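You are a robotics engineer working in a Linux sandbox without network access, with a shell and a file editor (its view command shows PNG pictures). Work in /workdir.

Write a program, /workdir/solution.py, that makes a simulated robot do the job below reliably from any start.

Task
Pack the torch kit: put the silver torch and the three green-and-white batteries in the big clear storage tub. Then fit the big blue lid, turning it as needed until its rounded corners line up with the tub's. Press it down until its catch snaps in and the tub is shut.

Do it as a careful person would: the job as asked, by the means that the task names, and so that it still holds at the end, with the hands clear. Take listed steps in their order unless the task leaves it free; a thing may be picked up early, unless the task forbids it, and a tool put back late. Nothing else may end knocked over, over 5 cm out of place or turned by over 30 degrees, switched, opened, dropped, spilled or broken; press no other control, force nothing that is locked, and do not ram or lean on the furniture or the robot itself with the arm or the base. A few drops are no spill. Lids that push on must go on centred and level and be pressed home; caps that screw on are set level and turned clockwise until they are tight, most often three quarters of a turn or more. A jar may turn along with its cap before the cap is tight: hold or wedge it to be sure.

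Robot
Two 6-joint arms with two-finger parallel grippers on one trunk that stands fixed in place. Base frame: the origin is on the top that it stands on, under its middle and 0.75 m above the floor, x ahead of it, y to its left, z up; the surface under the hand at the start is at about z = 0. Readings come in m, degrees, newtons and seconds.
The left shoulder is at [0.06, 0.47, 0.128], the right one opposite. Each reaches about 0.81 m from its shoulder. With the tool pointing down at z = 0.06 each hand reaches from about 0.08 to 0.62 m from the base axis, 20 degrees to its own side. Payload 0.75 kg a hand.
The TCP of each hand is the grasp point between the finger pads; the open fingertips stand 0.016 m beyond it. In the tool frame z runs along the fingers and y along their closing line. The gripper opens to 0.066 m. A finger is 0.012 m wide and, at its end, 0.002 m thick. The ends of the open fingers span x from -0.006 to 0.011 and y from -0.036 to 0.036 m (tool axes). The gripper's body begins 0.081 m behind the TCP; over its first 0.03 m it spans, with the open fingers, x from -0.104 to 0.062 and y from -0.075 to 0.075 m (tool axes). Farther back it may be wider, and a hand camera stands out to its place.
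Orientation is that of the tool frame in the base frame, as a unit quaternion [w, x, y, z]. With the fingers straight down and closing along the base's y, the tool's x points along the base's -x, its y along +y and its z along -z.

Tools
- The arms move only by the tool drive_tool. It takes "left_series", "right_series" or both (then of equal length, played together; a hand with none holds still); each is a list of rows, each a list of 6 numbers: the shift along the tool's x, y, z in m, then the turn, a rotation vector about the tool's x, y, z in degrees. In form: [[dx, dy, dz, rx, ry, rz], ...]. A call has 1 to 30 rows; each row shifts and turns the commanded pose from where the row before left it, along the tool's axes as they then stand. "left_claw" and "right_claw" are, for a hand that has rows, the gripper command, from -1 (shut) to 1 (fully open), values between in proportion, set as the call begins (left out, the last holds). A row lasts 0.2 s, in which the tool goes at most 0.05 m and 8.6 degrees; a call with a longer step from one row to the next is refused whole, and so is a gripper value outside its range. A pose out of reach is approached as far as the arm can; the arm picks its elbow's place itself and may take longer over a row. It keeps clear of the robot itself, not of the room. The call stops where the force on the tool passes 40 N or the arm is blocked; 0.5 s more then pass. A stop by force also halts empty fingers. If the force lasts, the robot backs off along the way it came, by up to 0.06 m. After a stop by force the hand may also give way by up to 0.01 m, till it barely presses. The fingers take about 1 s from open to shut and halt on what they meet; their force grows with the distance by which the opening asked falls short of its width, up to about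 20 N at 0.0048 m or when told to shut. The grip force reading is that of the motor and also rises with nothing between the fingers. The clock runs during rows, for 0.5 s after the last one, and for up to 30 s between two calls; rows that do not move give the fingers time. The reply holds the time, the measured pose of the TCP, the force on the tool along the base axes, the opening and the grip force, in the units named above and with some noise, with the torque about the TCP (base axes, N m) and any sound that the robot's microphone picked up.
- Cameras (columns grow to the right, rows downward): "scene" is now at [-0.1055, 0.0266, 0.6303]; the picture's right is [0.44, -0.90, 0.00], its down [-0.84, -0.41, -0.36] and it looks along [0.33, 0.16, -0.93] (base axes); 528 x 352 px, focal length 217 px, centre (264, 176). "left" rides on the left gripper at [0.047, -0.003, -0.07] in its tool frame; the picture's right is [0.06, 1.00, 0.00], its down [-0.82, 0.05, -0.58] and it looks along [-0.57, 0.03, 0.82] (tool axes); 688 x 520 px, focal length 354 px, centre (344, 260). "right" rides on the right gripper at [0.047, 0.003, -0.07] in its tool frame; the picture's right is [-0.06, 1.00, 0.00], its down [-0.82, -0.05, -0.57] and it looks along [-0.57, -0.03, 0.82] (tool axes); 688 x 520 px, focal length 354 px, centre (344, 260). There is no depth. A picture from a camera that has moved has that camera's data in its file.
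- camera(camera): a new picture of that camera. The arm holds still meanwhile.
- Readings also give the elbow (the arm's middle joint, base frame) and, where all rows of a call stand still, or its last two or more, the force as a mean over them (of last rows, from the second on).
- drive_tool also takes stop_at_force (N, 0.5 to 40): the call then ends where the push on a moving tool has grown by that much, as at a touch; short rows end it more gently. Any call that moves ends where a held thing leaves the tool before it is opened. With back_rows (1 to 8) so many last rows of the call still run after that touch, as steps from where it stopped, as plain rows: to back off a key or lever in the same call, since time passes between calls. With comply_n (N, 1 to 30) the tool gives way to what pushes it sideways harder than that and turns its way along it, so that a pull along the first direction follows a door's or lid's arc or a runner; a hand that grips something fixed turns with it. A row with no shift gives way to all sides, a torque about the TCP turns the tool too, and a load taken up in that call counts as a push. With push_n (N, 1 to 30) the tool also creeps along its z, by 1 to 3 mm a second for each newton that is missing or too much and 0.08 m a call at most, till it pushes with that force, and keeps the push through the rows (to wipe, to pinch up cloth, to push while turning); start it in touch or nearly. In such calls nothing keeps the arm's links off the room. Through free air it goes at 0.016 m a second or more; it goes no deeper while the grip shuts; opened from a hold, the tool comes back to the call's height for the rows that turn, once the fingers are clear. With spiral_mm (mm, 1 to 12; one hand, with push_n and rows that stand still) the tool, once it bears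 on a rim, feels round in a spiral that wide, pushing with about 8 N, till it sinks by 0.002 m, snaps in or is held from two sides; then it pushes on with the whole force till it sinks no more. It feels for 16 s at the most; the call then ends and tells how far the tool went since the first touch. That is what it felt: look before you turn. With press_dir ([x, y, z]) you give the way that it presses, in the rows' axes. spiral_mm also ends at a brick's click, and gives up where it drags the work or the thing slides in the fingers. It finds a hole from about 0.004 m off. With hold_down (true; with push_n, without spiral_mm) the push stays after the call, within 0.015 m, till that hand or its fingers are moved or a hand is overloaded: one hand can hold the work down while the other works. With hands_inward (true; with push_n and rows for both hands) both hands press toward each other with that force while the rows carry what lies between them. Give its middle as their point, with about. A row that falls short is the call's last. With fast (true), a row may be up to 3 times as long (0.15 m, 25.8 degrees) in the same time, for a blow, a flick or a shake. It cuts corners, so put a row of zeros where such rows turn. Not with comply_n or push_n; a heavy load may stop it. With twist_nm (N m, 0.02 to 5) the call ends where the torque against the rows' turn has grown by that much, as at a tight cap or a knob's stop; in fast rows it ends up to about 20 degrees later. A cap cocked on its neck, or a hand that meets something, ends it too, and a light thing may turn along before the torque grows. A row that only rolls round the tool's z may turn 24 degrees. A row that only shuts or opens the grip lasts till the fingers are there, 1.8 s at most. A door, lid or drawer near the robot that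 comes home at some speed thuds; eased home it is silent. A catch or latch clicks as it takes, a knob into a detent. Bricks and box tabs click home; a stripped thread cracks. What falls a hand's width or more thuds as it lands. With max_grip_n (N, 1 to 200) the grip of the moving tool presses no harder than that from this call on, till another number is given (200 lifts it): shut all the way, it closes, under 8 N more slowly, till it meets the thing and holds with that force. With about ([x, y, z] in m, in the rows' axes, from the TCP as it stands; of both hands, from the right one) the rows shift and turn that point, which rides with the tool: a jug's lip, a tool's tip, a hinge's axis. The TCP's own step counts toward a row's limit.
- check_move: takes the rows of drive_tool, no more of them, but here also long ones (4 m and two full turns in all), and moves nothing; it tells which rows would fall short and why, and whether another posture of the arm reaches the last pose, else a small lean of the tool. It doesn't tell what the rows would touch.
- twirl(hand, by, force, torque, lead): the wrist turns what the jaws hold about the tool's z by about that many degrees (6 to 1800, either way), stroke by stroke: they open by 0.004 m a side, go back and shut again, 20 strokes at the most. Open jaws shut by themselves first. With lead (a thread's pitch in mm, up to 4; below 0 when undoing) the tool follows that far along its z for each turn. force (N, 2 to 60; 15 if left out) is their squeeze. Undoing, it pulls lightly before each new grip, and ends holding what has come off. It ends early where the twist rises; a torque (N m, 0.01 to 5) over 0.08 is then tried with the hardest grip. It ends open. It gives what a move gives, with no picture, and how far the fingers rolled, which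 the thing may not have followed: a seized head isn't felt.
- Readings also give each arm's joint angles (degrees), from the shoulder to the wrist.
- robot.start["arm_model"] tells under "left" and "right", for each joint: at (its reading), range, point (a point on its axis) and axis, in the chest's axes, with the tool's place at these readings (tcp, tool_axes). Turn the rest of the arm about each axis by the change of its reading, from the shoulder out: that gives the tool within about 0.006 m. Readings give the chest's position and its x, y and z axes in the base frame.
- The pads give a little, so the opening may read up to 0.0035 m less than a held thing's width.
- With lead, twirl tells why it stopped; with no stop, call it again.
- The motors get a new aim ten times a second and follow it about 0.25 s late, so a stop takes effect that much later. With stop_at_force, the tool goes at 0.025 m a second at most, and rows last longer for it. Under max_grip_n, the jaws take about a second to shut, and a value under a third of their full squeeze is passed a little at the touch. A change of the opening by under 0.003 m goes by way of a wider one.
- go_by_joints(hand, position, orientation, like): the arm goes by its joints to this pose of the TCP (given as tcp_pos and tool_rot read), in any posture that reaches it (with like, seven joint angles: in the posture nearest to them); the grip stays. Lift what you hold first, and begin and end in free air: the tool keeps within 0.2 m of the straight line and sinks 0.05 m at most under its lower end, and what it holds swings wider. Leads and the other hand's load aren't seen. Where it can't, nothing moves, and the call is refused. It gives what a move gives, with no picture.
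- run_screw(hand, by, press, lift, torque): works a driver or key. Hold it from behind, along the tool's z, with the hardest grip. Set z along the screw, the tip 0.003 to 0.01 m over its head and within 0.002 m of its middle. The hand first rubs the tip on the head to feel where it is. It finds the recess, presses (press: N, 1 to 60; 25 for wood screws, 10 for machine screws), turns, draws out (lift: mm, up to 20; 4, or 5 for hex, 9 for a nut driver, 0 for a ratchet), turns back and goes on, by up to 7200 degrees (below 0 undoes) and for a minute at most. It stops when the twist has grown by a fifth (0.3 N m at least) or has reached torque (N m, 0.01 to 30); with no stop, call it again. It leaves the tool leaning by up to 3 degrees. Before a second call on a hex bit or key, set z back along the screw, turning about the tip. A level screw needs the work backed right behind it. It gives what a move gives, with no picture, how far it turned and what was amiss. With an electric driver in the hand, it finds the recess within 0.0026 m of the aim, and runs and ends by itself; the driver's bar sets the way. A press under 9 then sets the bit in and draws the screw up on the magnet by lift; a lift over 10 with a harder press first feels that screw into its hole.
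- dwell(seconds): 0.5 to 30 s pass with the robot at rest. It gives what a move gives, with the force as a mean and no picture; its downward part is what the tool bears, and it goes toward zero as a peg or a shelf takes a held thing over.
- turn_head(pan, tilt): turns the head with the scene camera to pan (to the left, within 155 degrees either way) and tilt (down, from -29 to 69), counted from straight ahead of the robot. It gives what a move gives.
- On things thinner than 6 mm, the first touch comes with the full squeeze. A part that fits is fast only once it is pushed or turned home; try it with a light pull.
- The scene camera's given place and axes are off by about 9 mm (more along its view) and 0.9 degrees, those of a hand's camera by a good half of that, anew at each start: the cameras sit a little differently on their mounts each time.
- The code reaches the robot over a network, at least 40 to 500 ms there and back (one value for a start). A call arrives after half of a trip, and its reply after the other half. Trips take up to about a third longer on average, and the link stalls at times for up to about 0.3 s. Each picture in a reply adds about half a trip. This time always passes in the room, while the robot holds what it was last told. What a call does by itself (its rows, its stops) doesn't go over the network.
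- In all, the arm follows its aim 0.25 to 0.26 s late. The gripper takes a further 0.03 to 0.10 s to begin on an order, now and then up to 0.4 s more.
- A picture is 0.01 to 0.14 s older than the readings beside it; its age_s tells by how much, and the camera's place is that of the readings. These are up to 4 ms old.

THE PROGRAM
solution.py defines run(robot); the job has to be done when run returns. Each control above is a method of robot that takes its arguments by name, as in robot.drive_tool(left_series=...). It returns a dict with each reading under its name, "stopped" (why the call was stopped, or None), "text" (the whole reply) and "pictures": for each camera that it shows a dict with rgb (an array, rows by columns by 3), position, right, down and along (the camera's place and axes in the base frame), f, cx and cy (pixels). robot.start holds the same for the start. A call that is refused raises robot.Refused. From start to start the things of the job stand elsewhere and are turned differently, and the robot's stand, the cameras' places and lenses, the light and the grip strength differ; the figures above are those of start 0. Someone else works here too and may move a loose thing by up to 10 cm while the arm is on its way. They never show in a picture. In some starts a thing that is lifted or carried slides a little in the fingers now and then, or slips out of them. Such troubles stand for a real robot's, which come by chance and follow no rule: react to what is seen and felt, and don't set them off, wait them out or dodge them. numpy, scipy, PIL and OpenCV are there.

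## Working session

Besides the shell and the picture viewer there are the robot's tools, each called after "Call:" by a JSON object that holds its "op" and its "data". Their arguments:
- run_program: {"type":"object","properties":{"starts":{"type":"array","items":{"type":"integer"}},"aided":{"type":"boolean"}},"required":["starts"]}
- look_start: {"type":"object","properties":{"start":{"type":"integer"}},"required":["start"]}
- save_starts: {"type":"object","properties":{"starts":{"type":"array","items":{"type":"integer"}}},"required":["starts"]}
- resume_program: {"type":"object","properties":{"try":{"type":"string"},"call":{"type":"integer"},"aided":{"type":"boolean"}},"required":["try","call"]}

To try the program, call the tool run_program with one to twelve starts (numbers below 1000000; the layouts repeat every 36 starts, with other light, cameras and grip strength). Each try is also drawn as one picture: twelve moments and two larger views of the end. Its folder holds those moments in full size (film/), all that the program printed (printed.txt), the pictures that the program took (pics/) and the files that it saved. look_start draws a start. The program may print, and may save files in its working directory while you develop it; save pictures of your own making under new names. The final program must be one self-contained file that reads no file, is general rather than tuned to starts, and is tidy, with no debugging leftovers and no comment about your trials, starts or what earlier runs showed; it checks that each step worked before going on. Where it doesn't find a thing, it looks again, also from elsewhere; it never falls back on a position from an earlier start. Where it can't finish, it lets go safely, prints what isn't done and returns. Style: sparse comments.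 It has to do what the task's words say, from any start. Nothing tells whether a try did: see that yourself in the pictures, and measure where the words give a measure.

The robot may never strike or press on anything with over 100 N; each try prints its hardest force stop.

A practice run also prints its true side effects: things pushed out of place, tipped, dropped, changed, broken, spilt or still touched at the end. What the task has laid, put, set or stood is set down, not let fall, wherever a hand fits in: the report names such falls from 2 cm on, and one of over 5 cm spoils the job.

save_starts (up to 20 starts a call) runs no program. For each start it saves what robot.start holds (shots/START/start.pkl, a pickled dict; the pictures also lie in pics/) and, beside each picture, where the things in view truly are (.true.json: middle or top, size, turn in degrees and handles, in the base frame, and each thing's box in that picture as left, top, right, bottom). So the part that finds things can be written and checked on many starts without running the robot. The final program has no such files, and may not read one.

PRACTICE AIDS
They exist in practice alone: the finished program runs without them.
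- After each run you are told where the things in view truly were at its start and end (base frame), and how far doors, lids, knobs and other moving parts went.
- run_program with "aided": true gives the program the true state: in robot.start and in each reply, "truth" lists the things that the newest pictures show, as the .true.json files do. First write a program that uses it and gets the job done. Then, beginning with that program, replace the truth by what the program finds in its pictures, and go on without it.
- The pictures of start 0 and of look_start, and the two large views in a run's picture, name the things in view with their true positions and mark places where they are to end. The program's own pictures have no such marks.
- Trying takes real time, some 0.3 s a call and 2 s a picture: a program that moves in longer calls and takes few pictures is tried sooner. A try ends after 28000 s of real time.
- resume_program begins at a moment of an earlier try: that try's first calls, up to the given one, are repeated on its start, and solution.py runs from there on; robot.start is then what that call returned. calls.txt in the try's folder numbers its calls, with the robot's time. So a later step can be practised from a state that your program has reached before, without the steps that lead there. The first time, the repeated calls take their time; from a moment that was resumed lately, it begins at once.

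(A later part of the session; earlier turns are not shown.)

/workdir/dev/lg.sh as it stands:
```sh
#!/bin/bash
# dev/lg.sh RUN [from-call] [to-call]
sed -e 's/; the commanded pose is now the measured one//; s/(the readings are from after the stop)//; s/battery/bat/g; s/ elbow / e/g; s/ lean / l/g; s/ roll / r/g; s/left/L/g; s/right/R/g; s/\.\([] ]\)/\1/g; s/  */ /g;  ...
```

View /tmp/sheet.png

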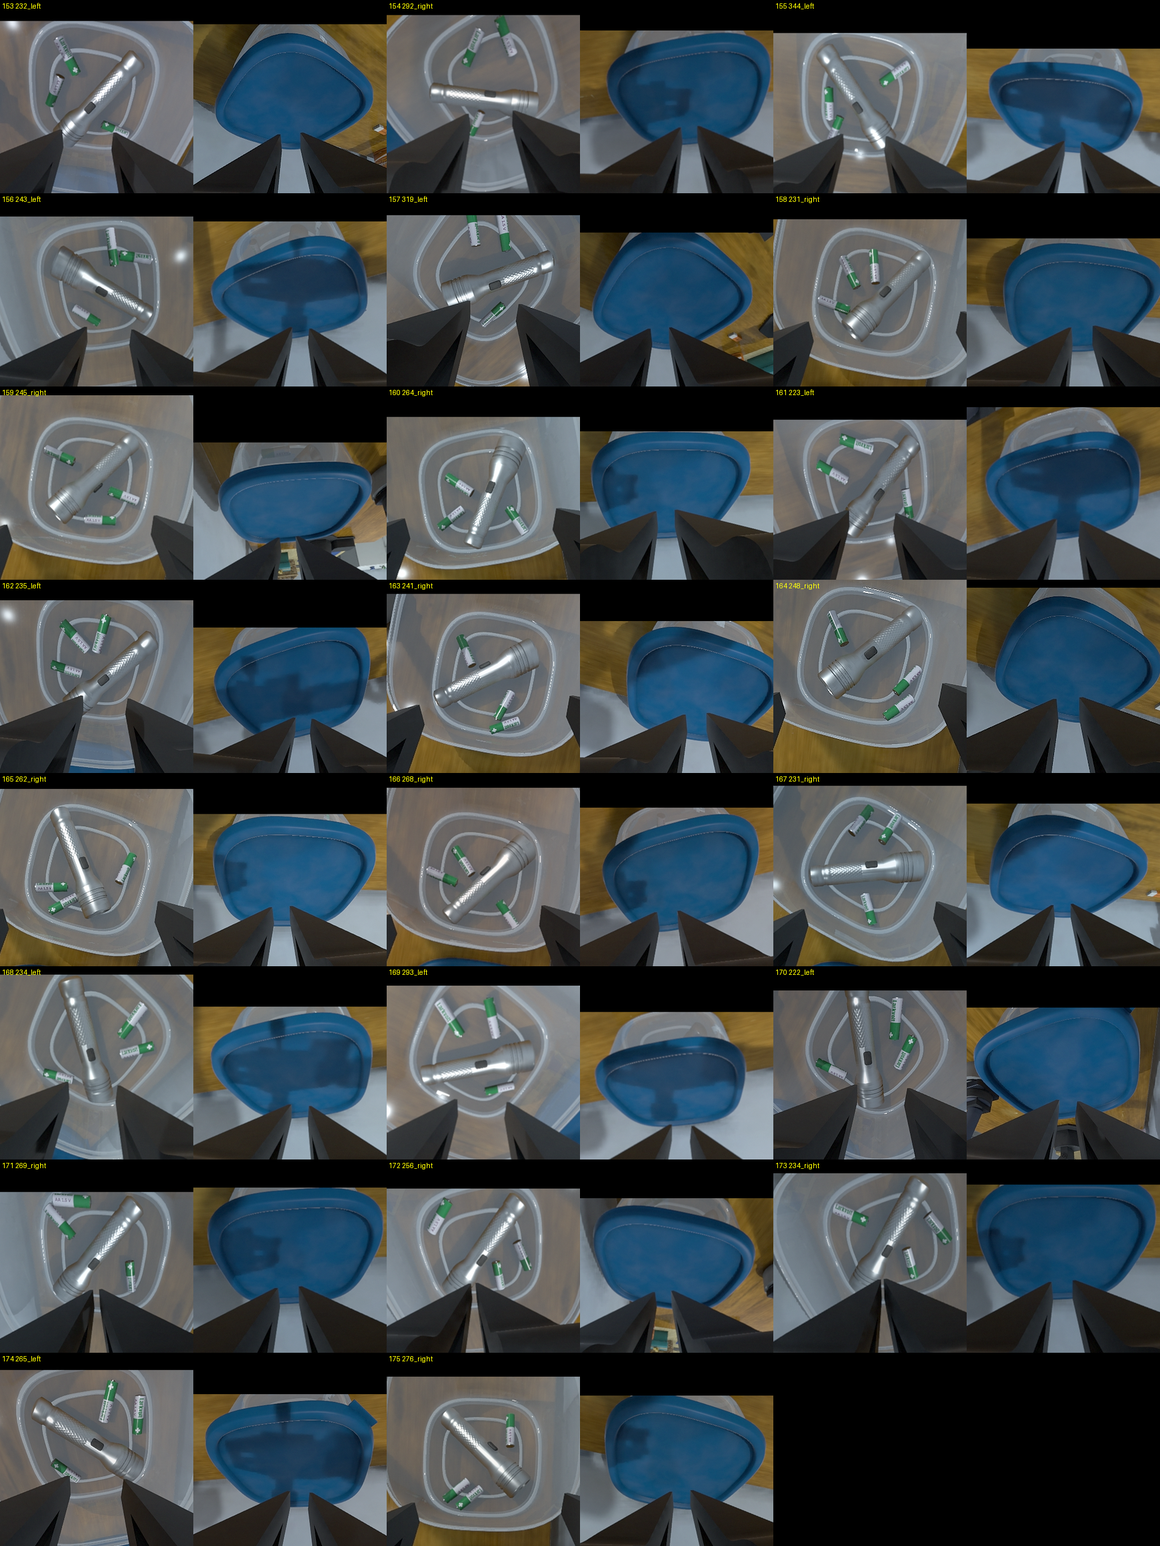

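Call:
{"op": "run_program", "data": {"starts": [176,177,178,179,180,181,182,183,184,185,186,187], "aided": true}}

```text
start 176: the program ran to its end; ended at 657 s after 333 calls; force stops 0; side effects: none; picture: runs/052_start176/film.png
truly, at the start (base frame, m): torch middle [0.327, 0.094, 0.022], turned -178.0 degrees; clear storage tub middle [0.29, -0.101, 0.054], turned -90.0 degrees; battery middle [0.379, 0.169, 0.007], turned 152.0 degrees; battery middle [0.218, 0.163, 0.007], turned 39.0 degrees; battery middle [0.169, 0.31, 0.007], turned -139.0 degrees; eraser middle [0.34, 0.279, 0.006], turned -90.0 degrees; blue tub lid middle [0.29, -0.391, 0.007], turned -90.0 degrees
truly, at the end (base frame, m): torch middle [0.29, -0.109, 0.026], turned 144.0 degrees; clear storage tub middle [0.285, -0.093, 0.054], turned -87.0 degrees; battery middle [0.269, -0.146, 0.018], turned 72.0 degrees; battery middle [0.261, -0.167, 0.011], turned -16.0 degrees; surface spray bottle middle [0.325, 0.57, 0.112], turned 0.0 degrees; battery middle [0.344, -0.588, 0.011], turned -90.0 degrees; pink battery box lid middle [0.37, -0.61, 0.028], turned to -0.0 degrees (shut 0.0, open 110.0); pink battery box middle [0.37, -0.61, 0.011], turned -90.0 degrees; battery middle [0.396, -0.598, 0.011], turned -89.0 degrees; battery middle [0.369, -0.635, 0.011], turned -93.0 degrees; eraser middle [0.34, 0.279, 0.006], turned -90.0 degrees; blue tub lid middle [0.285, -0.093, 0.107], turned -87.0 degrees
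truly, parts that move: pink battery box lid turns from 0 (shut) to 110 (open) degrees: -0 at the start, -0 to -0 on the way, -0 at the end; surface spray bottle trigger turns from 0 (shut) to 20 (open) degrees: -0 at the start, -0 to -0 on the way, -0 at the end; catch slides from 0 (shut) to 2 (open) mm: -0 at the start, -0 to -0 on the way, -0 at the end
The tub is shut.

start 177: the program ran to its end; ended at 714 s after 371 calls; force stops 0; side effects: none; picture: runs/052_start177/film.png
truly, at the start (base frame, m): torch middle [0.205, 0.044, 0.022], turned 16.0 degrees; clear storage tub middle [0.29, -0.139, 0.054], turned -90.0 degrees; battery middle [0.123, 0.229, 0.007], turned -84.0 degrees; battery middle [0.343, 0.156, 0.007], turned 160.0 degrees; battery middle [0.158, 0.158, 0.007], turned 138.0 degrees; eraser middle [0.34, 0.241, 0.006], turned -90.0 degrees; blue tub lid middle [0.29, -0.429, 0.007], turned -90.0 degrees
truly, at the end (base frame, m): torch middle [0.275, -0.153, 0.026], turned 43.0 degrees; clear storage tub middle [0.29, -0.14, 0.054], turned -90.0 degrees; battery middle [0.333, -0.184, 0.011], turned -65.0 degrees; battery middle [0.285, -0.069, 0.011], turned -26.0 degrees; battery middle [0.239, -0.116, 0.011], turned 52.0 degrees; surface spray bottle middle [0.325, 0.52, 0.112], turned 0.0 degrees; battery middle [0.344, -0.638, 0.011], turned -90.0 degrees; pink battery box lid middle [0.37, -0.66, 0.028], turned to -0.0 degrees (shut 0.0, open 110.0); blue tub lid middle [0.291, -0.14, 0.107], turned -90.0 degrees; pink battery box middle [0.37, -0.66, 0.011], turned -90.0 degrees; battery middle [0.396, -0.648, 0.011], turned -89.0 degrees; eraser middle [0.34, 0.241, 0.006], turned -90.0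 degrees; battery middle [0.369, -0.685, 0.011], turned -93.0 degrees
truly, parts that move: pink battery box lid turns from 0 (shut) to 110 (open) degrees: -0 at the start, -0 to -0 on the way, -0 at the end; surface spray bottle trigger turns from 0 (shut) to 20 (open) degrees: -0 at the start, -0 to -0 on the way, -0 at the end; catch slides from 0 (shut) to 2 (open) mm: -0 at the start, -0 to -0 on the way, -0 at the end
The tub is shut.

start 178: the program ran to its end; ended at 917 s after 408 calls; force stops 0; side effects: none; picture: runs/052_start178/film.png
truly, at the start (base frame, m): torch middle [0.28, 0.037, 0.022], turned -90.0 degrees; clear storage tub middle [0.29, -0.163, 0.054], turned -90.0 degrees; battery middle [0.148, 0.127, 0.007], turned -88.0 degrees; battery middle [0.35, 0.121, 0.007], turned 96.0 degrees; battery middle [0.12, 0.245, 0.007], turned 45.0 degrees; eraser middle [0.34, 0.217, 0.006], turned -90.0 degrees; blue tub lid middle [0.29, -0.453, 0.007], turned -90.0 degrees
truly, at the end (base frame, m): torch middle [0.28, -0.16, 0.026], turned -130.0 degrees; clear storage tub middle [0.286, -0.161, 0.054], turned -87.0 degrees; surface spray bottle trigger middle [0.294, 0.52, 0.18], turned to -0.0 degrees (shut 0.0, open 20.0); surface spray bottle middle [0.325, 0.52, 0.112], turned 0.0 degrees; gift box lid middle [0.26, 0.72, 0.087], turned -84.0 degrees; battery middle [0.344, -0.638, 0.011], turned -90.0 degrees; gift box middle [0.26, 0.72, 0.039], turned -84.0 degrees; pink battery box lid middle [0.37, -0.66, 0.028], turned to -0.0 degrees (shut 0.0, open 110.0); blue tub lid middle [0.285, -0.161, 0.107], turned -86.0 degrees; pink battery box middle [0.37, -0.66, 0.011], turned -90.0 degrees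; battery middle [0.396, -0.648, 0.011], turned -89.0 degrees; battery middle [0.369, -0.685, 0.011], turned -93.0 degrees; eraser middle [0.34, 0.217, 0.006], turned -90.0 degrees
truly, parts that move: pink battery box lid turns from 0 (shut) to 110 (open) degrees: -0 at the start, -0 to -0 on the way, -0 at the end; surface spray bottle trigger turns from 0 (shut) to 20 (open) degrees: -0 at the start, -0 to -0 on the way, -0 at the end; catch slides from 0 (shut) to 2 (open) mm: -0 at the start, -0 to -0 on the way, -0 at the end
Setback: stopped in row 7 (right hand): the held thing left the tool; the commanded pose is now the measured one
The tub is shut.

start 179: the program ran to its end; ended at 872 s after 500 calls; force stops 0; side effects: none; picture: runs/052_start179/film.png
truly, at the start (base frame, m): torch middle [0.279, 0.219, 0.022], turned 23.0 degrees; clear storage tub middle [0.203, 0.02, 0.054], turned -90.0 degrees; battery middle [0.125, 0.225, 0.007], turned 78.0 degrees; battery middle [0.154, 0.421, 0.007], turned 37.0 degrees; battery middle [0.081, 0.384, 0.007], turned -94.0 degrees; surface spray bottle trigger middle [0.244, 0.57, 0.18], turned to -0.0 degrees (shut 0.0, open 20.0); surface spray bottle middle [0.275, 0.57, 0.112], turned 0.0 degrees; gift box lid middle [0.21, 0.77, 0.087], turned -84.0 degrees; blue tub lid middle [0.203, -0.27, 0.007], turned -90.0 degrees; gift box middle [0.21, 0.77, 0.039], turned -84.0 degrees; eraser middle [0.253, 0.4, 0.006], turned -90.0 degrees; battery middle [0.295, -0.588, 0.011], turned -90.0 degrees
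truly, at the end (base frame, m): torch middle [0.187, 0.027, 0.026], turned 38.0 degrees; clear storage tub middle [0.198, 0.023, 0.054], turned -90.0 degrees; battery middle [0.18, 0.09, 0.011], turned 143.0 degrees; surface spray bottle trigger middle [0.244, 0.57, 0.18], turned to -0.0 degrees (shut 0.0, open 20.0); surface spray bottle middle [0.275, 0.57, 0.112], turned 0.0 degrees; eraser middle [0.253, 0.4, 0.006], turned -90.0 degrees; battery middle [0.295, -0.588, 0.011], turned -90.0 degrees; pink battery box lid middle [0.32, -0.609, 0.028], turned to -0.0 degrees (shut 0.0, open 110.0); pink battery box middle [0.32, -0.609, 0.011], turned -90.0 degrees; battery middle [0.346, -0.598, 0.011], turned -89.0 degrees; battery middle [0.319, -0.635, 0.011], turned -93.0 degrees; gift box lid middle [0.21, 0.77, 0.087], turned -84.0 degrees; gift box middle [0.21, 0.77, 0.039], turned -84.0 degrees
truly, parts that move: surface spray bottle trigger turns from 0 (shut) to 20 (open) degrees: -0 at the start, -0 to -0 on the way, -0 at the end; pink battery box lid turns from 0 (shut) to 110 (open) degrees: -0 at the start, -0 to -0 on the way, -0 at the end
Setback: the fingers came down on something
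The tub is shut.

start 180: the program ran to its end; ended at 622 s after 302 calls; force stops 0; side effects: none; picture: runs/052_start180/film.png
truly, at the start (base frame, m): torch middle [0.141, 0.281, 0.022], turned 89.0 degrees; clear storage tub middle [0.247, 0.041, 0.054], turned -93.0 degrees; battery middle [0.058, 0.32, 0.007], turned -109.0 degrees; battery middle [0.225, 0.232, 0.007], turned 167.0 degrees; battery middle [0.156, 0.462, 0.007], turned 139.0 degrees; blue tub lid middle [0.173, -0.27, 0.007], turned -90.0 degrees
truly, at the end (base frame, m): clear storage tub middle [0.244, 0.045, 0.054], turned -93.0 degrees; surface spray bottle trigger middle [0.294, 0.57, 0.18], turned to -0.0 degrees (shut 0.0, open 20.0); surface spray bottle middle [0.325, 0.57, 0.112], turned 0.0 degrees; eraser middle [0.223, 0.4, 0.006], turned -90.0 degrees; battery middle [0.344, -0.588, 0.011], turned -90.0 degrees; pink battery box lid middle [0.37, -0.61, 0.028], turned to -0.0 degrees (shut 0.0, open 110.0); pink battery box middle [0.37, -0.61, 0.011], turned -90.0 degrees; battery middle [0.396, -0.598, 0.011], turned -89.0 degrees; battery middle [0.369, -0.635, 0.011], turned -93.0 degrees; gift box lid middle [0.26, 0.77, 0.087], turned -84.0 degrees; gift box middle [0.26, 0.77, 0.039], turned -84.0 degrees
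truly, parts that move: pink battery box lid turns from 0 (shut) to 110 (open) degrees: -0 at the start, -0 to -0 on the way, -0 at the end; surface spray bottle trigger turns from 0 (shut) to 20 (open) degrees: -0 at the start, -0 to -0 on the way, -0 at the end
The tub is shut.

start 181: the program ran to its end; ended at 915 s after 429 calls; force stops 0; side effects: none; picture: runs/052_start181/film.png
truly, at the start (base frame, m): torch middle [0.231, 0.256, 0.022], turned -16.0 degrees; clear storage tub middle [0.191, 0.07, 0.054], turned -90.0 degrees; battery middle [0.047, 0.389, 0.007], turned 8.0 degrees; battery middle [0.309, 0.468, 0.007], turned -41.0 degrees; battery middle [0.184, 0.393, 0.007], turned 54.0 degrees; blue tub lid middle [0.191, -0.22, 0.007], turned -90.0 degrees
truly, at the end (base frame, m): clear storage tub middle [0.189, 0.072, 0.054], turned -92.0 degrees; eraser middle [0.241, 0.45, 0.006], turned -90.0 degrees; surface spray bottle middle [0.325, 0.62, 0.112], turned 0.0 degrees; battery middle [0.344, -0.538, 0.011], turned -90.0 degrees; pink battery box lid middle [0.37, -0.56, 0.028], turned to -0.0 degrees (shut 0.0, open 110.0); pink battery box middle [0.37, -0.56, 0.011], turned -90.0 degrees; battery middle [0.369, -0.585, 0.011], turned -93.0 degrees; battery middle [0.396, -0.548, 0.011], turned -89.0 degrees; gift box lid middle [0.26, 0.82, 0.087], turned -84.0 degrees; blue tub lid middle [0.189, 0.072, 0.107], turned -92.0 degrees
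truly, parts that move: pink battery box lid turns from 0 (shut) to 110 (open) degrees: -0 at the start, -0 to -0 on the way, -0 at the end; surface spray bottle trigger turns from 0 (shut) to 20 (open) degrees: -0 at the start, -0 to -0 on the way, -0 at the end
Setback: something is in the way
Setback: stopped in row 15 (right hand): the held thing left the tool; the commanded pose is now the measured one
The tub is shut.

start 182: the program ran to its end; ended at 593 s after 291 calls; force stops 0; side effects: none; picture: runs/052_start182/film.png
truly, at the start (base frame, m): torch middle [0.25, 0.295, 0.022], turned -103.0 degrees; clear storage tub middle [0.29, 0.069, 0.054], turned -90.0 degrees; battery middle [0.167, 0.317, 0.007], turned -136.0 degrees; battery middle [0.37, 0.333, 0.007], turned -126.0 degrees; battery middle [0.196, 0.455, 0.007], turned -127.0 degrees; surface spray bottle trigger middle [0.294, 0.57, 0.18], turned to -0.0 degrees (shut 0.0, open 20.0); surface spray bottle middle [0.325, 0.57, 0.112], turned 0.0 degrees; pink battery box lid middle [0.37, -0.609, 0.028], turned to -0.0 degrees (shut 0.0, open 110.0); eraser middle [0.34, 0.449, 0.006], turned -90.0 degrees; battery middle [0.345, -0.588, 0.011], turned -90.0 degrees; battery middle [0.396, -0.598, 0.011], turned -89.0 degrees; pink battery box middle [0.37, -0.609, 0.011], turned -90.0 degrees; battery middle [0.369, -0.635, 0.011], turned -93.0 degrees; blue tub lid middle [0.29, -0.221, 0.007], turned -90.0 degrees
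truly, at the end (base frame, m): clear storage tub middle [0.291, 0.072, 0.054], turned -91.0 degrees; surface spray bottle trigger middle [0.294, 0.57, 0.18], turned to -0.0 degrees (shut 0.0, open 20.0); surface spray bottle middle [0.325, 0.57, 0.112], turned 0.0 degrees; eraser middle [0.34, 0.449, 0.006], turned -90.0 degrees; battery middle [0.345, -0.588, 0.011], turned -90.0 degrees; pink battery box lid middle [0.37, -0.609, 0.028], turned to -0.0 degrees (shut 0.0, open 110.0); pink battery box middle [0.37, -0.609, 0.011], turned -90.0 degrees; battery middle [0.396, -0.598, 0.011], turned -89.0 degrees; battery middle [0.369, -0.635, 0.011], turned -93.0 degrees; gift box lid middle [0.26, 0.77, 0.087], turned -84.0 degrees; gift box middle [0.26, 0.77, 0.039], turned -84.0 degrees
truly, parts that move: surface spray bottle trigger turns from 0 (shut) to 20 (open) degrees: -0 at the start, -0 to -0 on the way, -0 at the end; pink battery box lid turns from 0 (shut) to 110 (open) degrees: -0 at the start, -0 to -0 on the way, -0 at the end
The tub is shut.

start 183: the program ran to its end; ended at 747 s after 349 calls; force stops 0; side effects: none; picture: runs/052_start183/film.png
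truly, at the start (base frame, m): torch middle [0.239, 0.113, 0.022], turned 95.0 degrees; clear storage tub middle [0.29, -0.117, 0.054], turned -90.0 degrees; battery middle [0.168, 0.061, 0.007], turned -150.0 degrees; battery middle [0.295, 0.214, 0.007], turned -78.0 degrees; battery middle [0.252, 0.302, 0.007], turned 87.0 degrees; eraser middle [0.34, 0.263, 0.006], turned -90.0 degrees; blue tub lid middle [0.29, -0.407, 0.007], turned -90.0 degrees
truly, at the end (base frame, m): torch middle [0.266, -0.122, 0.026], turned 52.0 degrees; clear storage tub middle [0.288, -0.113, 0.054], turned -88.0 degrees; battery middle [0.315, -0.183, 0.011], turned -35.0 degrees; battery middle [0.337, -0.169, 0.011], turned 122.0 degrees; surface spray bottle middle [0.325, 0.57, 0.112], turned 0.0 degrees; battery middle [0.344, -0.588, 0.011], turned -90.0 degrees; pink battery box lid middle [0.37, -0.61, 0.028], turned to -0.0 degrees (shut 0.0, open 110.0); pink battery box middle [0.37, -0.61, 0.011], turned -90.0 degrees; battery middle [0.396, -0.598, 0.011], turned -89.0 degrees; battery middle [0.369, -0.635, 0.011], turned -93.0 degrees; eraser middle [0.34, 0.263, 0.006], turned -90.0 degrees; blue tub lid middle [0.288, -0.112, 0.107], turned -88.0 degrees
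truly, parts that move: pink battery box lid turns from 0 (shut) to 110 (open) degrees: -0 at the start, -0 to -0 on the way, -0 at the end; surface spray bottle trigger turns from 0 (shut) to 20 (open) degrees: -0 at the start, -0 to -0 on the way, -0 at the end; catch slides from 0 (shut) to 2 (open) mm: -0 at the start, -0 to -0 on the way, -0 at the end
The tub is shut.

start 184: the program ran to its end; ended at 584 s after 300 calls; force stops 0; side effects: none; picture: runs/052_start184/film.png
truly, at the start (base frame, m): torch middle [0.174, 0.22, 0.022], turned -90.0 degrees; clear storage tub middle [0.184, 0.02, 0.054], turned -90.0 degrees; battery middle [0.074, 0.186, 0.007], turned -155.0 degrees; battery middle [0.253, 0.333, 0.007], turned -20.0 degrees; battery middle [-0.001, 0.387, 0.007], turned 116.0 degrees; surface spray bottle trigger middle [0.294, 0.57, 0.18], turned to -0.0 degrees (shut 0.0, open 20.0); surface spray bottle middle [0.325, 0.57, 0.112], turned 0.0 degrees; blue tub lid middle [0.184, -0.27, 0.007], turned -90.0 degrees; eraser middle [0.234, 0.4, 0.006], turned -90.0 degrees; gift box lid middle [0.26, 0.77, 0.087], turned -84.0 degrees; battery middle [0.345, -0.588, 0.011], turned -90.0 degrees; gift box middle [0.26, 0.77, 0.039], turned -84.0 degrees; pink battery box lid middle [0.37, -0.609, 0.028], turned to -0.0 degrees (shut 0.0, open 110.0); battery middle [0.396, -0.598, 0.011], turned -89.0 degrees; pink battery box middle [0.37, -0.609, 0.011], turned -90.0 degrees
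truly, at the end (base frame, m): torch middle [0.187, 0.036, 0.026], turned -61.0 degrees; clear storage tub middle [0.186, 0.028, 0.054], turned -90.0 degrees; battery middle [0.245, 0.053, 0.011], turned 22.0 degrees; surface spray bottle trigger middle [0.294, 0.57, 0.18], turned to -0.0 degrees (shut 0.0, open 20.0); surface spray bottle middle [0.325, 0.57, 0.112], turned 0.0 degrees; eraser middle [0.234, 0.4, 0.006], turned -90.0 degrees; battery middle [0.345, -0.588, 0.011], turned -90.0 degrees; pink battery box lid middle [0.37, -0.609, 0.028], turned to -0.0 degrees (shut 0.0, open 110.0); pink battery box middle [0.37, -0.609, 0.011], turned -90.0 degrees; gift box lid middle [0.26, 0.77, 0.087], turned -84.0 degrees; battery middle [0.369, -0.635, 0.011], turned -93.0 degrees; battery middle [0.396, -0.598, 0.011], turned -89.0 degrees; gift box middle [0.26, 0.77, 0.039], turned -84.0 degrees
truly, parts that move: surface spray bottle trigger turns from 0 (shut) to 20 (open) degrees: -0 at the start, -0 to -0 on the way, -0 at the end; pink battery box lid turns from 0 (shut) to 110 (open) degrees: -0 at the start, -0 to -0 on the way, -0 at the end
The tub is shut.

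start 185: the program ran to its end; ended at 807 s after 399 calls; force stops 0; side effects: none; picture: runs/052_start185/film.png
truly, at the start (base frame, m): torch middle [0.25, 0.284, 0.022], turned 63.0 degrees; clear storage tub middle [0.24, 0.062, 0.054], turned -90.0 degrees; battery middle [0.096, 0.374, 0.007], turned 59.0 degrees; battery middle [0.145, 0.337, 0.007], turned -82.0 degrees; battery middle [0.16, 0.449, 0.007], turned 52.0 degrees; surface spray bottle trigger middle [0.244, 0.57, 0.18], turned to -0.0 degrees (shut 0.0, open 20.0); surface spray bottle middle [0.275, 0.57, 0.112], turned 0.0 degrees; gift box lid middle [0.21, 0.77, 0.087], turned -84.0 degrees; pink battery box lid middle [0.32, -0.609, 0.028], turned to -0.0 degrees (shut 0.0, open 110.0); battery middle [0.295, -0.588, 0.011], turned -90.0 degrees; battery middle [0.319, -0.635, 0.011], turned -93.0 degrees; gift box middle [0.21, 0.77, 0.039], turned -84.0 degrees; pink battery box middle [0.32, -0.609, 0.011], turned -90.0 degrees; battery middle [0.346, -0.598, 0.011], turned -89.0 degrees; eraser middle [0.29, 0.442, 0.006], turned -90.0 degrees
truly, at the end (base frame, m): clear storage tub middle [0.238, 0.061, 0.054], turned -88.0 degrees; surface spray bottle trigger middle [0.244, 0.57, 0.18], turned to -0.0 degrees (shut 0.0, open 20.0); surface spray bottle middle [0.275, 0.57, 0.112], turned 0.0 degrees; eraser middle [0.29, 0.442, 0.006], turned -90.0 degrees; battery middle [0.295, -0.588, 0.011], turned -90.0 degrees; pink battery box lid middle [0.32, -0.609, 0.028], turned to -0.0 degrees (shut 0.0, open 110.0); pink battery box middle [0.32, -0.609, 0.011], turned -90.0 degrees; battery middle [0.346, -0.598, 0.011], turned -89.0 degrees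; battery middle [0.319, -0.635, 0.011], turned -93.0 degrees; gift box lid middle [0.21, 0.77, 0.087], turned -84.0 degrees; gift box middle [0.21, 0.77, 0.039], turned -84.0 degrees
truly, parts that move: surface spray bottle trigger turns from 0 (shut) to 20 (open) degrees: -0 at the start, -0 to -0 on the way, -0 at the end; pink battery box lid turns from 0 (shut) to 110 (open) degrees: -0 at the start, -0 to -0 on the way, -0 at the end
Setback: no way to bring the lid onto the tub
The tub is shut.

start 186: the program ran to its end; ended at 581 s after 290 calls; force stops 0; side effects: none; picture: runs/052_start186/film.png
truly, at the start (base frame, m): torch middle [0.231, 0.139, 0.022], turned 47.0 degrees; clear storage tub middle [0.29, -0.08, 0.054], turned -90.0 degrees; battery middle [0.108, 0.202, 0.007], turned -67.0 degrees; battery middle [0.271, 0.286, 0.007], turned 160.0 degrees; battery middle [0.17, 0.259, 0.007], turned -30.0 degrees; eraser middle [0.34, 0.3, 0.006], turned -90.0 degrees; surface spray bottle trigger middle [0.294, 0.57, 0.18], turned to -0.0 degrees (shut 0.0, open 20.0); blue tub lid middle [0.29, -0.37, 0.007], turned -90.0 degrees; surface spray bottle middle [0.325, 0.57, 0.112], turned 0.0 degrees
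truly, at the end (base frame, m): torch middle [0.303, -0.096, 0.026], turned 45.0 degrees; clear storage tub middle [0.296, -0.083, 0.054], turned -91.0 degrees; battery middle [0.335, -0.157, 0.011], turned -22.0 degrees; battery middle [0.263, -0.051, 0.011], turned 95.0 degrees; battery middle [0.224, -0.097, 0.011], turned 114.0 degrees; surface spray bottle middle [0.325, 0.57, 0.112], turned 0.0 degrees; battery middle [0.344, -0.588, 0.011], turned -90.0 degrees; pink battery box lid middle [0.37, -0.61, 0.028], turned to -0.0 degrees (shut 0.0, open 110.0); eraser middle [0.34, 0.3, 0.006], turned -90.0 degrees; pink battery box middle [0.37, -0.61, 0.011], turned -90.0 degrees; battery middle [0.396, -0.598, 0.011], turned -89.0 degrees; battery middle [0.369, -0.635, 0.011], turned -93.0 degrees; gift box middle [0.26, 0.77, 0.039], turned -84.0 degrees; blue tub lid middle [0.295, -0.084, 0.107], turned -89.0 degrees
truly, parts that move: surface spray bottle trigger turns from 0 (shut) to 20 (open) degrees: -0 at the start, -0 to -0 on the way, -0 at the end; pink battery box lid turns from 0 (shut) to 110 (open) degrees: -0 at the start, -0 to -0 on the way, -0 at the end
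The tub is shut.

start 187: the program ran to its end; ended at 561 s after 252 calls; force stops 0; side effects: none; picture: runs/052_start187/film.png
truly, at the start (base frame, m): torch middle [0.317, 0.338, 0.022], turned 178.0 degrees; clear storage tub middle [0.29, 0.141, 0.054], turned -90.0 degrees; battery middle [0.169, 0.376, 0.007], turned -152.0 degrees; battery middle [0.296, 0.456, 0.007], turned -167.0 degrees; battery middle [0.172, 0.544, 0.007], turned 29.0 degrees; pink battery box lid middle [0.37, -0.559, 0.028], turned to -0.0 degrees (shut 0.0, open 110.0); battery middle [0.345, -0.538, 0.011], turned -90.0 degrees; battery middle [0.396, -0.548, 0.011], turned -89.0 degrees; pink battery box middle [0.37, -0.559, 0.011], turned -90.0 degrees; battery middle [0.369, -0.585, 0.011], turned -93.0 degrees; surface spray bottle trigger middle [0.294, 0.62, 0.18], turned to -0.0 degrees (shut 0.0, open 20.0); eraser middle [0.34, 0.521, 0.006], turned -90.0 degrees
truly, at the end (base frame, m): torch middle [0.289, 0.124, 0.026], turned 128.0 degrees; clear storage tub middle [0.288, 0.132, 0.054], turned -90.0 degrees; battery middle [0.25, 0.085, 0.011], turned 141.0 degrees; surface spray bottle trigger middle [0.294, 0.62, 0.18], turned to -0.0 degrees (shut 0.0, open 20.0); surface spray bottle middle [0.325, 0.62, 0.112], turned 0.0 degrees; battery middle [0.345, -0.538, 0.011], turned -90.0 degrees; pink battery box lid middle [0.37, -0.559, 0.028], turned to -0.0 degrees (shut 0.0, open 110.0); eraser middle [0.34, 0.521, 0.006], turned -90.0 degrees; pink battery box middle [0.37, -0.559, 0.011], turned -90.0 degrees; battery middle [0.369, -0.585, 0.011], turned -93.0 degrees; battery middle [0.396, -0.548, 0.011], turned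 -89.0 degrees; blue tub lid middle [0.288, 0.132, 0.106], turned -90.0 degrees; gift box lid middle [0.26, 0.82, 0.087], turned -84.0 degrees
truly, parts that move: pink battery box lid turns from 0 (shut) to 110 (open) degrees: -0 at the start, -0 to -0 on the way, -0 at the end; surface spray bottle trigger turns from 0 (shut) to 20 (open) degrees: -0 at the start, -0 to -0 on the way, -0 at the end
The tub is shut.
```

```bash
cd /workdir && ls && W=190 dev/lg.sh 052_start185 | tail -90
```

```text
dev
mk.sh
pics
runs
shots
solution.py
src
start0
[99 #44] tub moved 0.2 ['s'] () tub at [239 60 -0] err [-1.4 -1.8 -0 ] yaw -0.1 sc 200.00
[105 #51] bearings tub at [239 60 -0] err [-1.4 -1.8 -0 ] yaw -0.1 sc 200.00 wall 0.372 [(21, array([277., 558])), (13, array([286., 447])), (9, array([278., 570])), (15, array([288., 442]))
[112 #55] see l torch at [254 282 18] err [4 -2 0] yaw -2.3 sc 0.81 el 61
[112 #55] grip L e118 c0.1 l7 r0 w 0.0294 0.054 place L e60 c1.0 l10 r8 [233.4 43.3 22.9]
[120 #62] agreement 0.67
[135 #69] took w 0.0262 from-plan [1 0.4 1.5] torch at [256 289 70] err [0.3 -0.1 1.7] yaw -1.3 sc 0.81
[139 #71] swung -0.0 z 285 [(array([15 , 0.8, -5.2]), 1)]
[143 #74] swung 0.0 z 295 [(array([15 , 0.2, -5.7]), 8)]
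[160 #82] laid pos-plan [0.2 -1.2 1.4] l11 F [-4.5, 11.9, 7.8]
[176 #87] see l bat at [161 450 7] err [0.8 0.6 0 ] yaw -1.9 sc 0.62 el 64
[179 #89] grip L e123 c6.4 l31 r24 w 0.014 0.036 place L e62 c0.9 l12 r7 [210.1 90.2 35.3]
[179 #90] drag? ('L e123 c6.4 l31 r24', 0.036)
[185 #94] shove ('L e119 c0.9 l21 r0', 'L e125 c4.6 l31 r24', array([205., 475., 21]), array([-1., -65., 0]))
[189 #97] see l bat at [145 337 7] err [-0.2 -0.4 0 ] yaw 2.9 sc 0.81 el 76
[199 #101] see l bat at [161 450 7] err [1.2 0.7 0 ] yaw -2.9 sc 0.60 el 51
[206 #105] shove ('L e124 c0.4 l14 r0', 'L e126 c6.7 l27 r24', array([207., 479., 21]), array([15., -63., 0]))
[224 #113] see l bat at [145 336 7] err [-0.4 -0.9 0 ] yaw 2.0 sc 0.79 el 56
[242 #120] took w 0.0128 from-plan [-0.5 1.6 1.7] bat at [144 329 59] err [-0.7 0.8 2 ] yaw -1.5 sc 0.81
[270 #127] laid pos-plan [-1.5 -0.2 0.3] l27 F [3.6, -1.5, 5.0]
[298 #140] see l bat at [161 412 7] err [0.2 0.7 0 ] yaw 0.2 sc 0.75 el 50
[301 #144] grip L e125 c2.4 l22 r8 w 0.014 0.032 place L e70 c1.0 l8 r2 [207.6 80.9 33.1]
[301 #148] grip L e125 c2.4 l22 r8 w 0.014 0.032 place L e85 c1.3 l25 r15 [182.8 59.2 22.9]
[308 #151] see l bat at [161 411 7] err [-0.3 0 0 ] yaw -0.0 sc 0.80 el 49
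[325 #158] took w 0.0129 from-plan [-1.6 0.9 1.8] bat at [173 402 58] err [-3.5 -1.8 15.3] yaw 5.6 sc 0.75
[348 #170] laid pos-plan [-0.7 -2.7 1.7] l26 F [-3.7, 7.9, 3.3]
[360 #175] see l bat at [96 375 7] err [-0.2 1 0 ] yaw 0.7 sc 0.74 el 59
[365 #180] grip L e124 c3.3 l29 r8 w 0.014 0.036 place L e64 c1.3 l8 r1 [219 98.5 38.3]
[365 #181] drag? ('L e117 c2.7 l42 r0', 0.032)
[372 #183] shove ('L e136 c0.3 l21 r0', 'L e125 c1.4 l21 r0', array([57., 332., 17]), array([64., -12., 0]))
[377 #186] see l bat at [235 305 7] err [0.3 -0 0 ] yaw -0.3 sc 0.78 el 88
[382 #189] see l bat at [96 375 7] err [-0.5 1.1 0 ] yaw -0.0 sc 0.74 el 64
[389 #191] shove ('L e136 c0.2 l21 r0', 'L e125 c1.3 l21 r0', array([57., 333., 17]), array([64., -12., 0]))
[397 #197] see l bat at [236 304 7] err [0.9 -0.8 0 ] yaw -1.6 sc 0.64 el 79
[413 #204] took w 0.0128 from-plan [0.6 0.4 -0 ] bat at [217 308 58] err [1.8 -1.9 -0.5] yaw -0.8 sc 0.78
[429 #210] laid pos-plan [0.5 0.9 -0.8] l21 F [-0.1, -0.9, 2.3]
[461 #221] see l bat at [142 370 7] err [0.1 -0.5 0 ] yaw -0.3 sc 0.77 el 62
[464 #224] grip L e125 c0.8 l21 r0 w 0.014 0.032 place L e62 c1.4 l19 r5 [200.4 101.8 22.8]
[464 #225] grip L e125 c0.8 l21 r0 w 0.014 0.032 place L e78 c1.2 l19 r10 [272.9 21.9 23.9]
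[474 #231] see l bat at [141 371 7] err [-0.5 0.3 0 ] yaw -0.2 sc 0.75 el 81
[491 #238] took w 0.0128 from-plan [0.1 0.4 -0.5] bat at [145 354 58] err [-1.3 0.5 1.3] yaw -0.3 sc 0.77
[516 #249] laid pos-plan [-0.6 -2.2 -0.7] l20 F [-3.3, 6.6, 9.2]
[527 #254] see l bat at [234 295 7] err [-0.1 0.3 0 ] yaw -2.3 sc 0.70 el 56
[527 #254] grip L e117 c0.1 l7 r0 w 0.014 0.032 place L e65 c0.6 l11 r9 [189.8 100.6 21.8]
[534 #260] see l bat at [234 295 7] err [-0.2 -0.2 0 ] yaw -1.0 sc 0.74 el 66
[549 #267] took w 0.0127 from-plan [-1.1 0.3 1.7] bat at [239 297 60] err [-2 -1.8 1.7] yaw -0.6 sc 0.70
[555 #271] tub moved 7.6 ['l', 's'] (0.005,) tub at [240 64 0] err [0.1 -0.5 0 ] yaw 0.8 sc 142.00
[570 #281] laid pos-plan [-0.2 -0 1.9] l10 F [-1.9, 4.0, 3.7]
[577 #285] stock hidden 0 ['torch at [244 58 18] err [-0.3 2.3 -4 ] yaw -0.1 sc 0.81', 'bat at [286 17 7] err [5.6 3.5 -4 ] yaw -0.8 sc 0.77', 'bat at [199 88 7] err [0.1 0 -4 ] yaw -3.6 sc 
[588 #288] tub moved 3.0 ['s'] (0.002,) tub at [239 61 -0] err [-1 -1.7 -0 ] yaw 0.3 sc 161.00
[610 #297] stock hidden 1 ['torch at [243 56 18] err [1.5 -0.9 -4 ] yaw -0.5 sc 0.81', 'bat at [284 15 7] err [7.2 0.9 -4 ] yaw -1.2 sc 0.77', 'bat at [198 86 7] err [2.2 -1.9 -4 ] yaw -4.0 
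[616 #299] stock hidden 1 ['bat at [198 86 7] err [2.2 -1.9 -4 ] yaw -4.0 sc 0.55', 'bat at [166 35 7] err [-2 -0.2 -4 ] yaw -5.0 sc 0.55', 'torch at [179 13 18] err [-62 -43.7 -4 ] yaw -16.
[619 #301] tub moved 5.6 ['l'] (0.005,) tub at [235 63 -0] err [-2.1 -0.1 -0 ] yaw -0.6 sc 97.00
[619 #301] stock hidden 1 ['bat at [194 88 7] err [-1.5 0.4 -4 ] yaw -4.9 sc 0.55', 'bat at [161 38 7] err [-6.5 2.6 -4 ] yaw -5.9 sc 0.55', 'bat at [272 14 7] err [-5.4 0 -4 ] yaw -2.6 sc 0
[619 #301] room: wall-tub 137 tub at [235 63 -0] err [-2.1 -0.1 -0 ] yaw -0.6 sc 97.00
[619 #301] Setback: no way to bring the lid onto the tub
[638 #309] locate lid at [237 -231 0] err [-3.4 -3.1 0 ] yaw 1.0 sc 134.00 tilt 0 [{'name': 'blue tub lid', 'centre': [0.24, -0.228, 0.007], 'size': [0.257, 0.257, 0.014], 'yaw': -90.0, 'til
[665 #321] stock hidden 1 ['bat at [194 88 7] err [-1.5 0.4 -4 ] yaw -4.9 sc 0.55', 'bat at [161 38 7] err [-6.5 2.6 -4 ] yaw -5.9 sc 0.55', 'bat at [272 14 7] err [-4.4 0 -4 ] yaw -2.6 sc 0
[668 #323] stock hidden 1 ['bat at [194 88 7] err [-1.5 0.4 -4 ] yaw -4.9 sc 0.55', 'bat at [161 38 7] err [-6.5 2.6 -4 ] yaw -5.9 sc 0.55', 'bat at [272 14 7] err [-4.4 0 -4 ] yaw -2.6 sc 0
[678 #326] stock hidden 2 ['bat at [194 88 7] err [-1.5 0.4 -4 ] yaw -4.9 sc 0.55', 'bat at [161 38 7] err [-6.5 2.6 -4 ] yaw -5.9 sc 0.55', 'torch at [211 55 18] err [-29.1 -2.1 -4 ] yaw -2
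[678 #326] room: wall-tub 137 tub at [235 63 -0] err [-2.1 -0.1 -0 ] yaw -0.6 sc 97.00
[678 #326] pinch R e108 c0.3 l30 r12 [-122.7 4.5 20.6] aside [-12 0 0] seat R e85 c1.1 l30 r12 [-3.5 -122.7 120.6]
[685 #330] reference [-0.6 -2.3 -0.1] [-0.2 0.3 0.3] 187.0
[712 #348] took w 0.0163 from-plan [-12.5 -2 -2.1] lid at [223 -235 47] err [-3.7 -3.6 -2.9] yaw 0.5 sc 134.00
[716 #354] held lid at [224 -234 169] err [-3.1 -4.1 0.5] yaw -0.2 sc 101.00 tilt 1 true [1] w 0.0163
[732 #360] misfit 0.165 [3.3 6.5] seen [-1.8 2.3 159.8] tw [0.1 -0.6 0.2] sc 55/187 TRUE [-3 2 160] yaw 0 tilt 1
[735 #365] misfit 0.13 [0.9 0.6] seen [0.3 -0.2 129.8] tw [-0.2 -0.1 -0.4] sc 69/187 TRUE [-2 0 130] yaw 0 tilt 0
[740 #370] misfit 0.113 [0.3 0.2] seen [0.9 0.2 113.1] tw [0 0 0] sc 90/187 TRUE [-1 1 115] yaw 0 tilt 0
[748 #377] laid pos-plan [0.2 0.5 -0.9] l30 F [-1.9, -3.3, 7.7]
[752 #381] misfit 0.1 [2.3 0.8] seen [1.5 -1.5 99.6] tw [0 0.2 -0.3] sc 92/97 TRUE [0 0 100] yaw -1 tilt 0
[785 #390] ['heard: snap']
[789 #393] press 22 [236.3 60.1 121.4] [-1.7, 4.6, -2.3]
[798 #397] misfit 0.1 [5.4 0.6] seen [1.9 -5.1 99.4] tw [-0 -0 -0] sc 64/97 TRUE [0 0 100] yaw -1 tilt 0
[806 #399] The tub is shut.
[806 #399] end rss 424 MB cpu 72 s
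```

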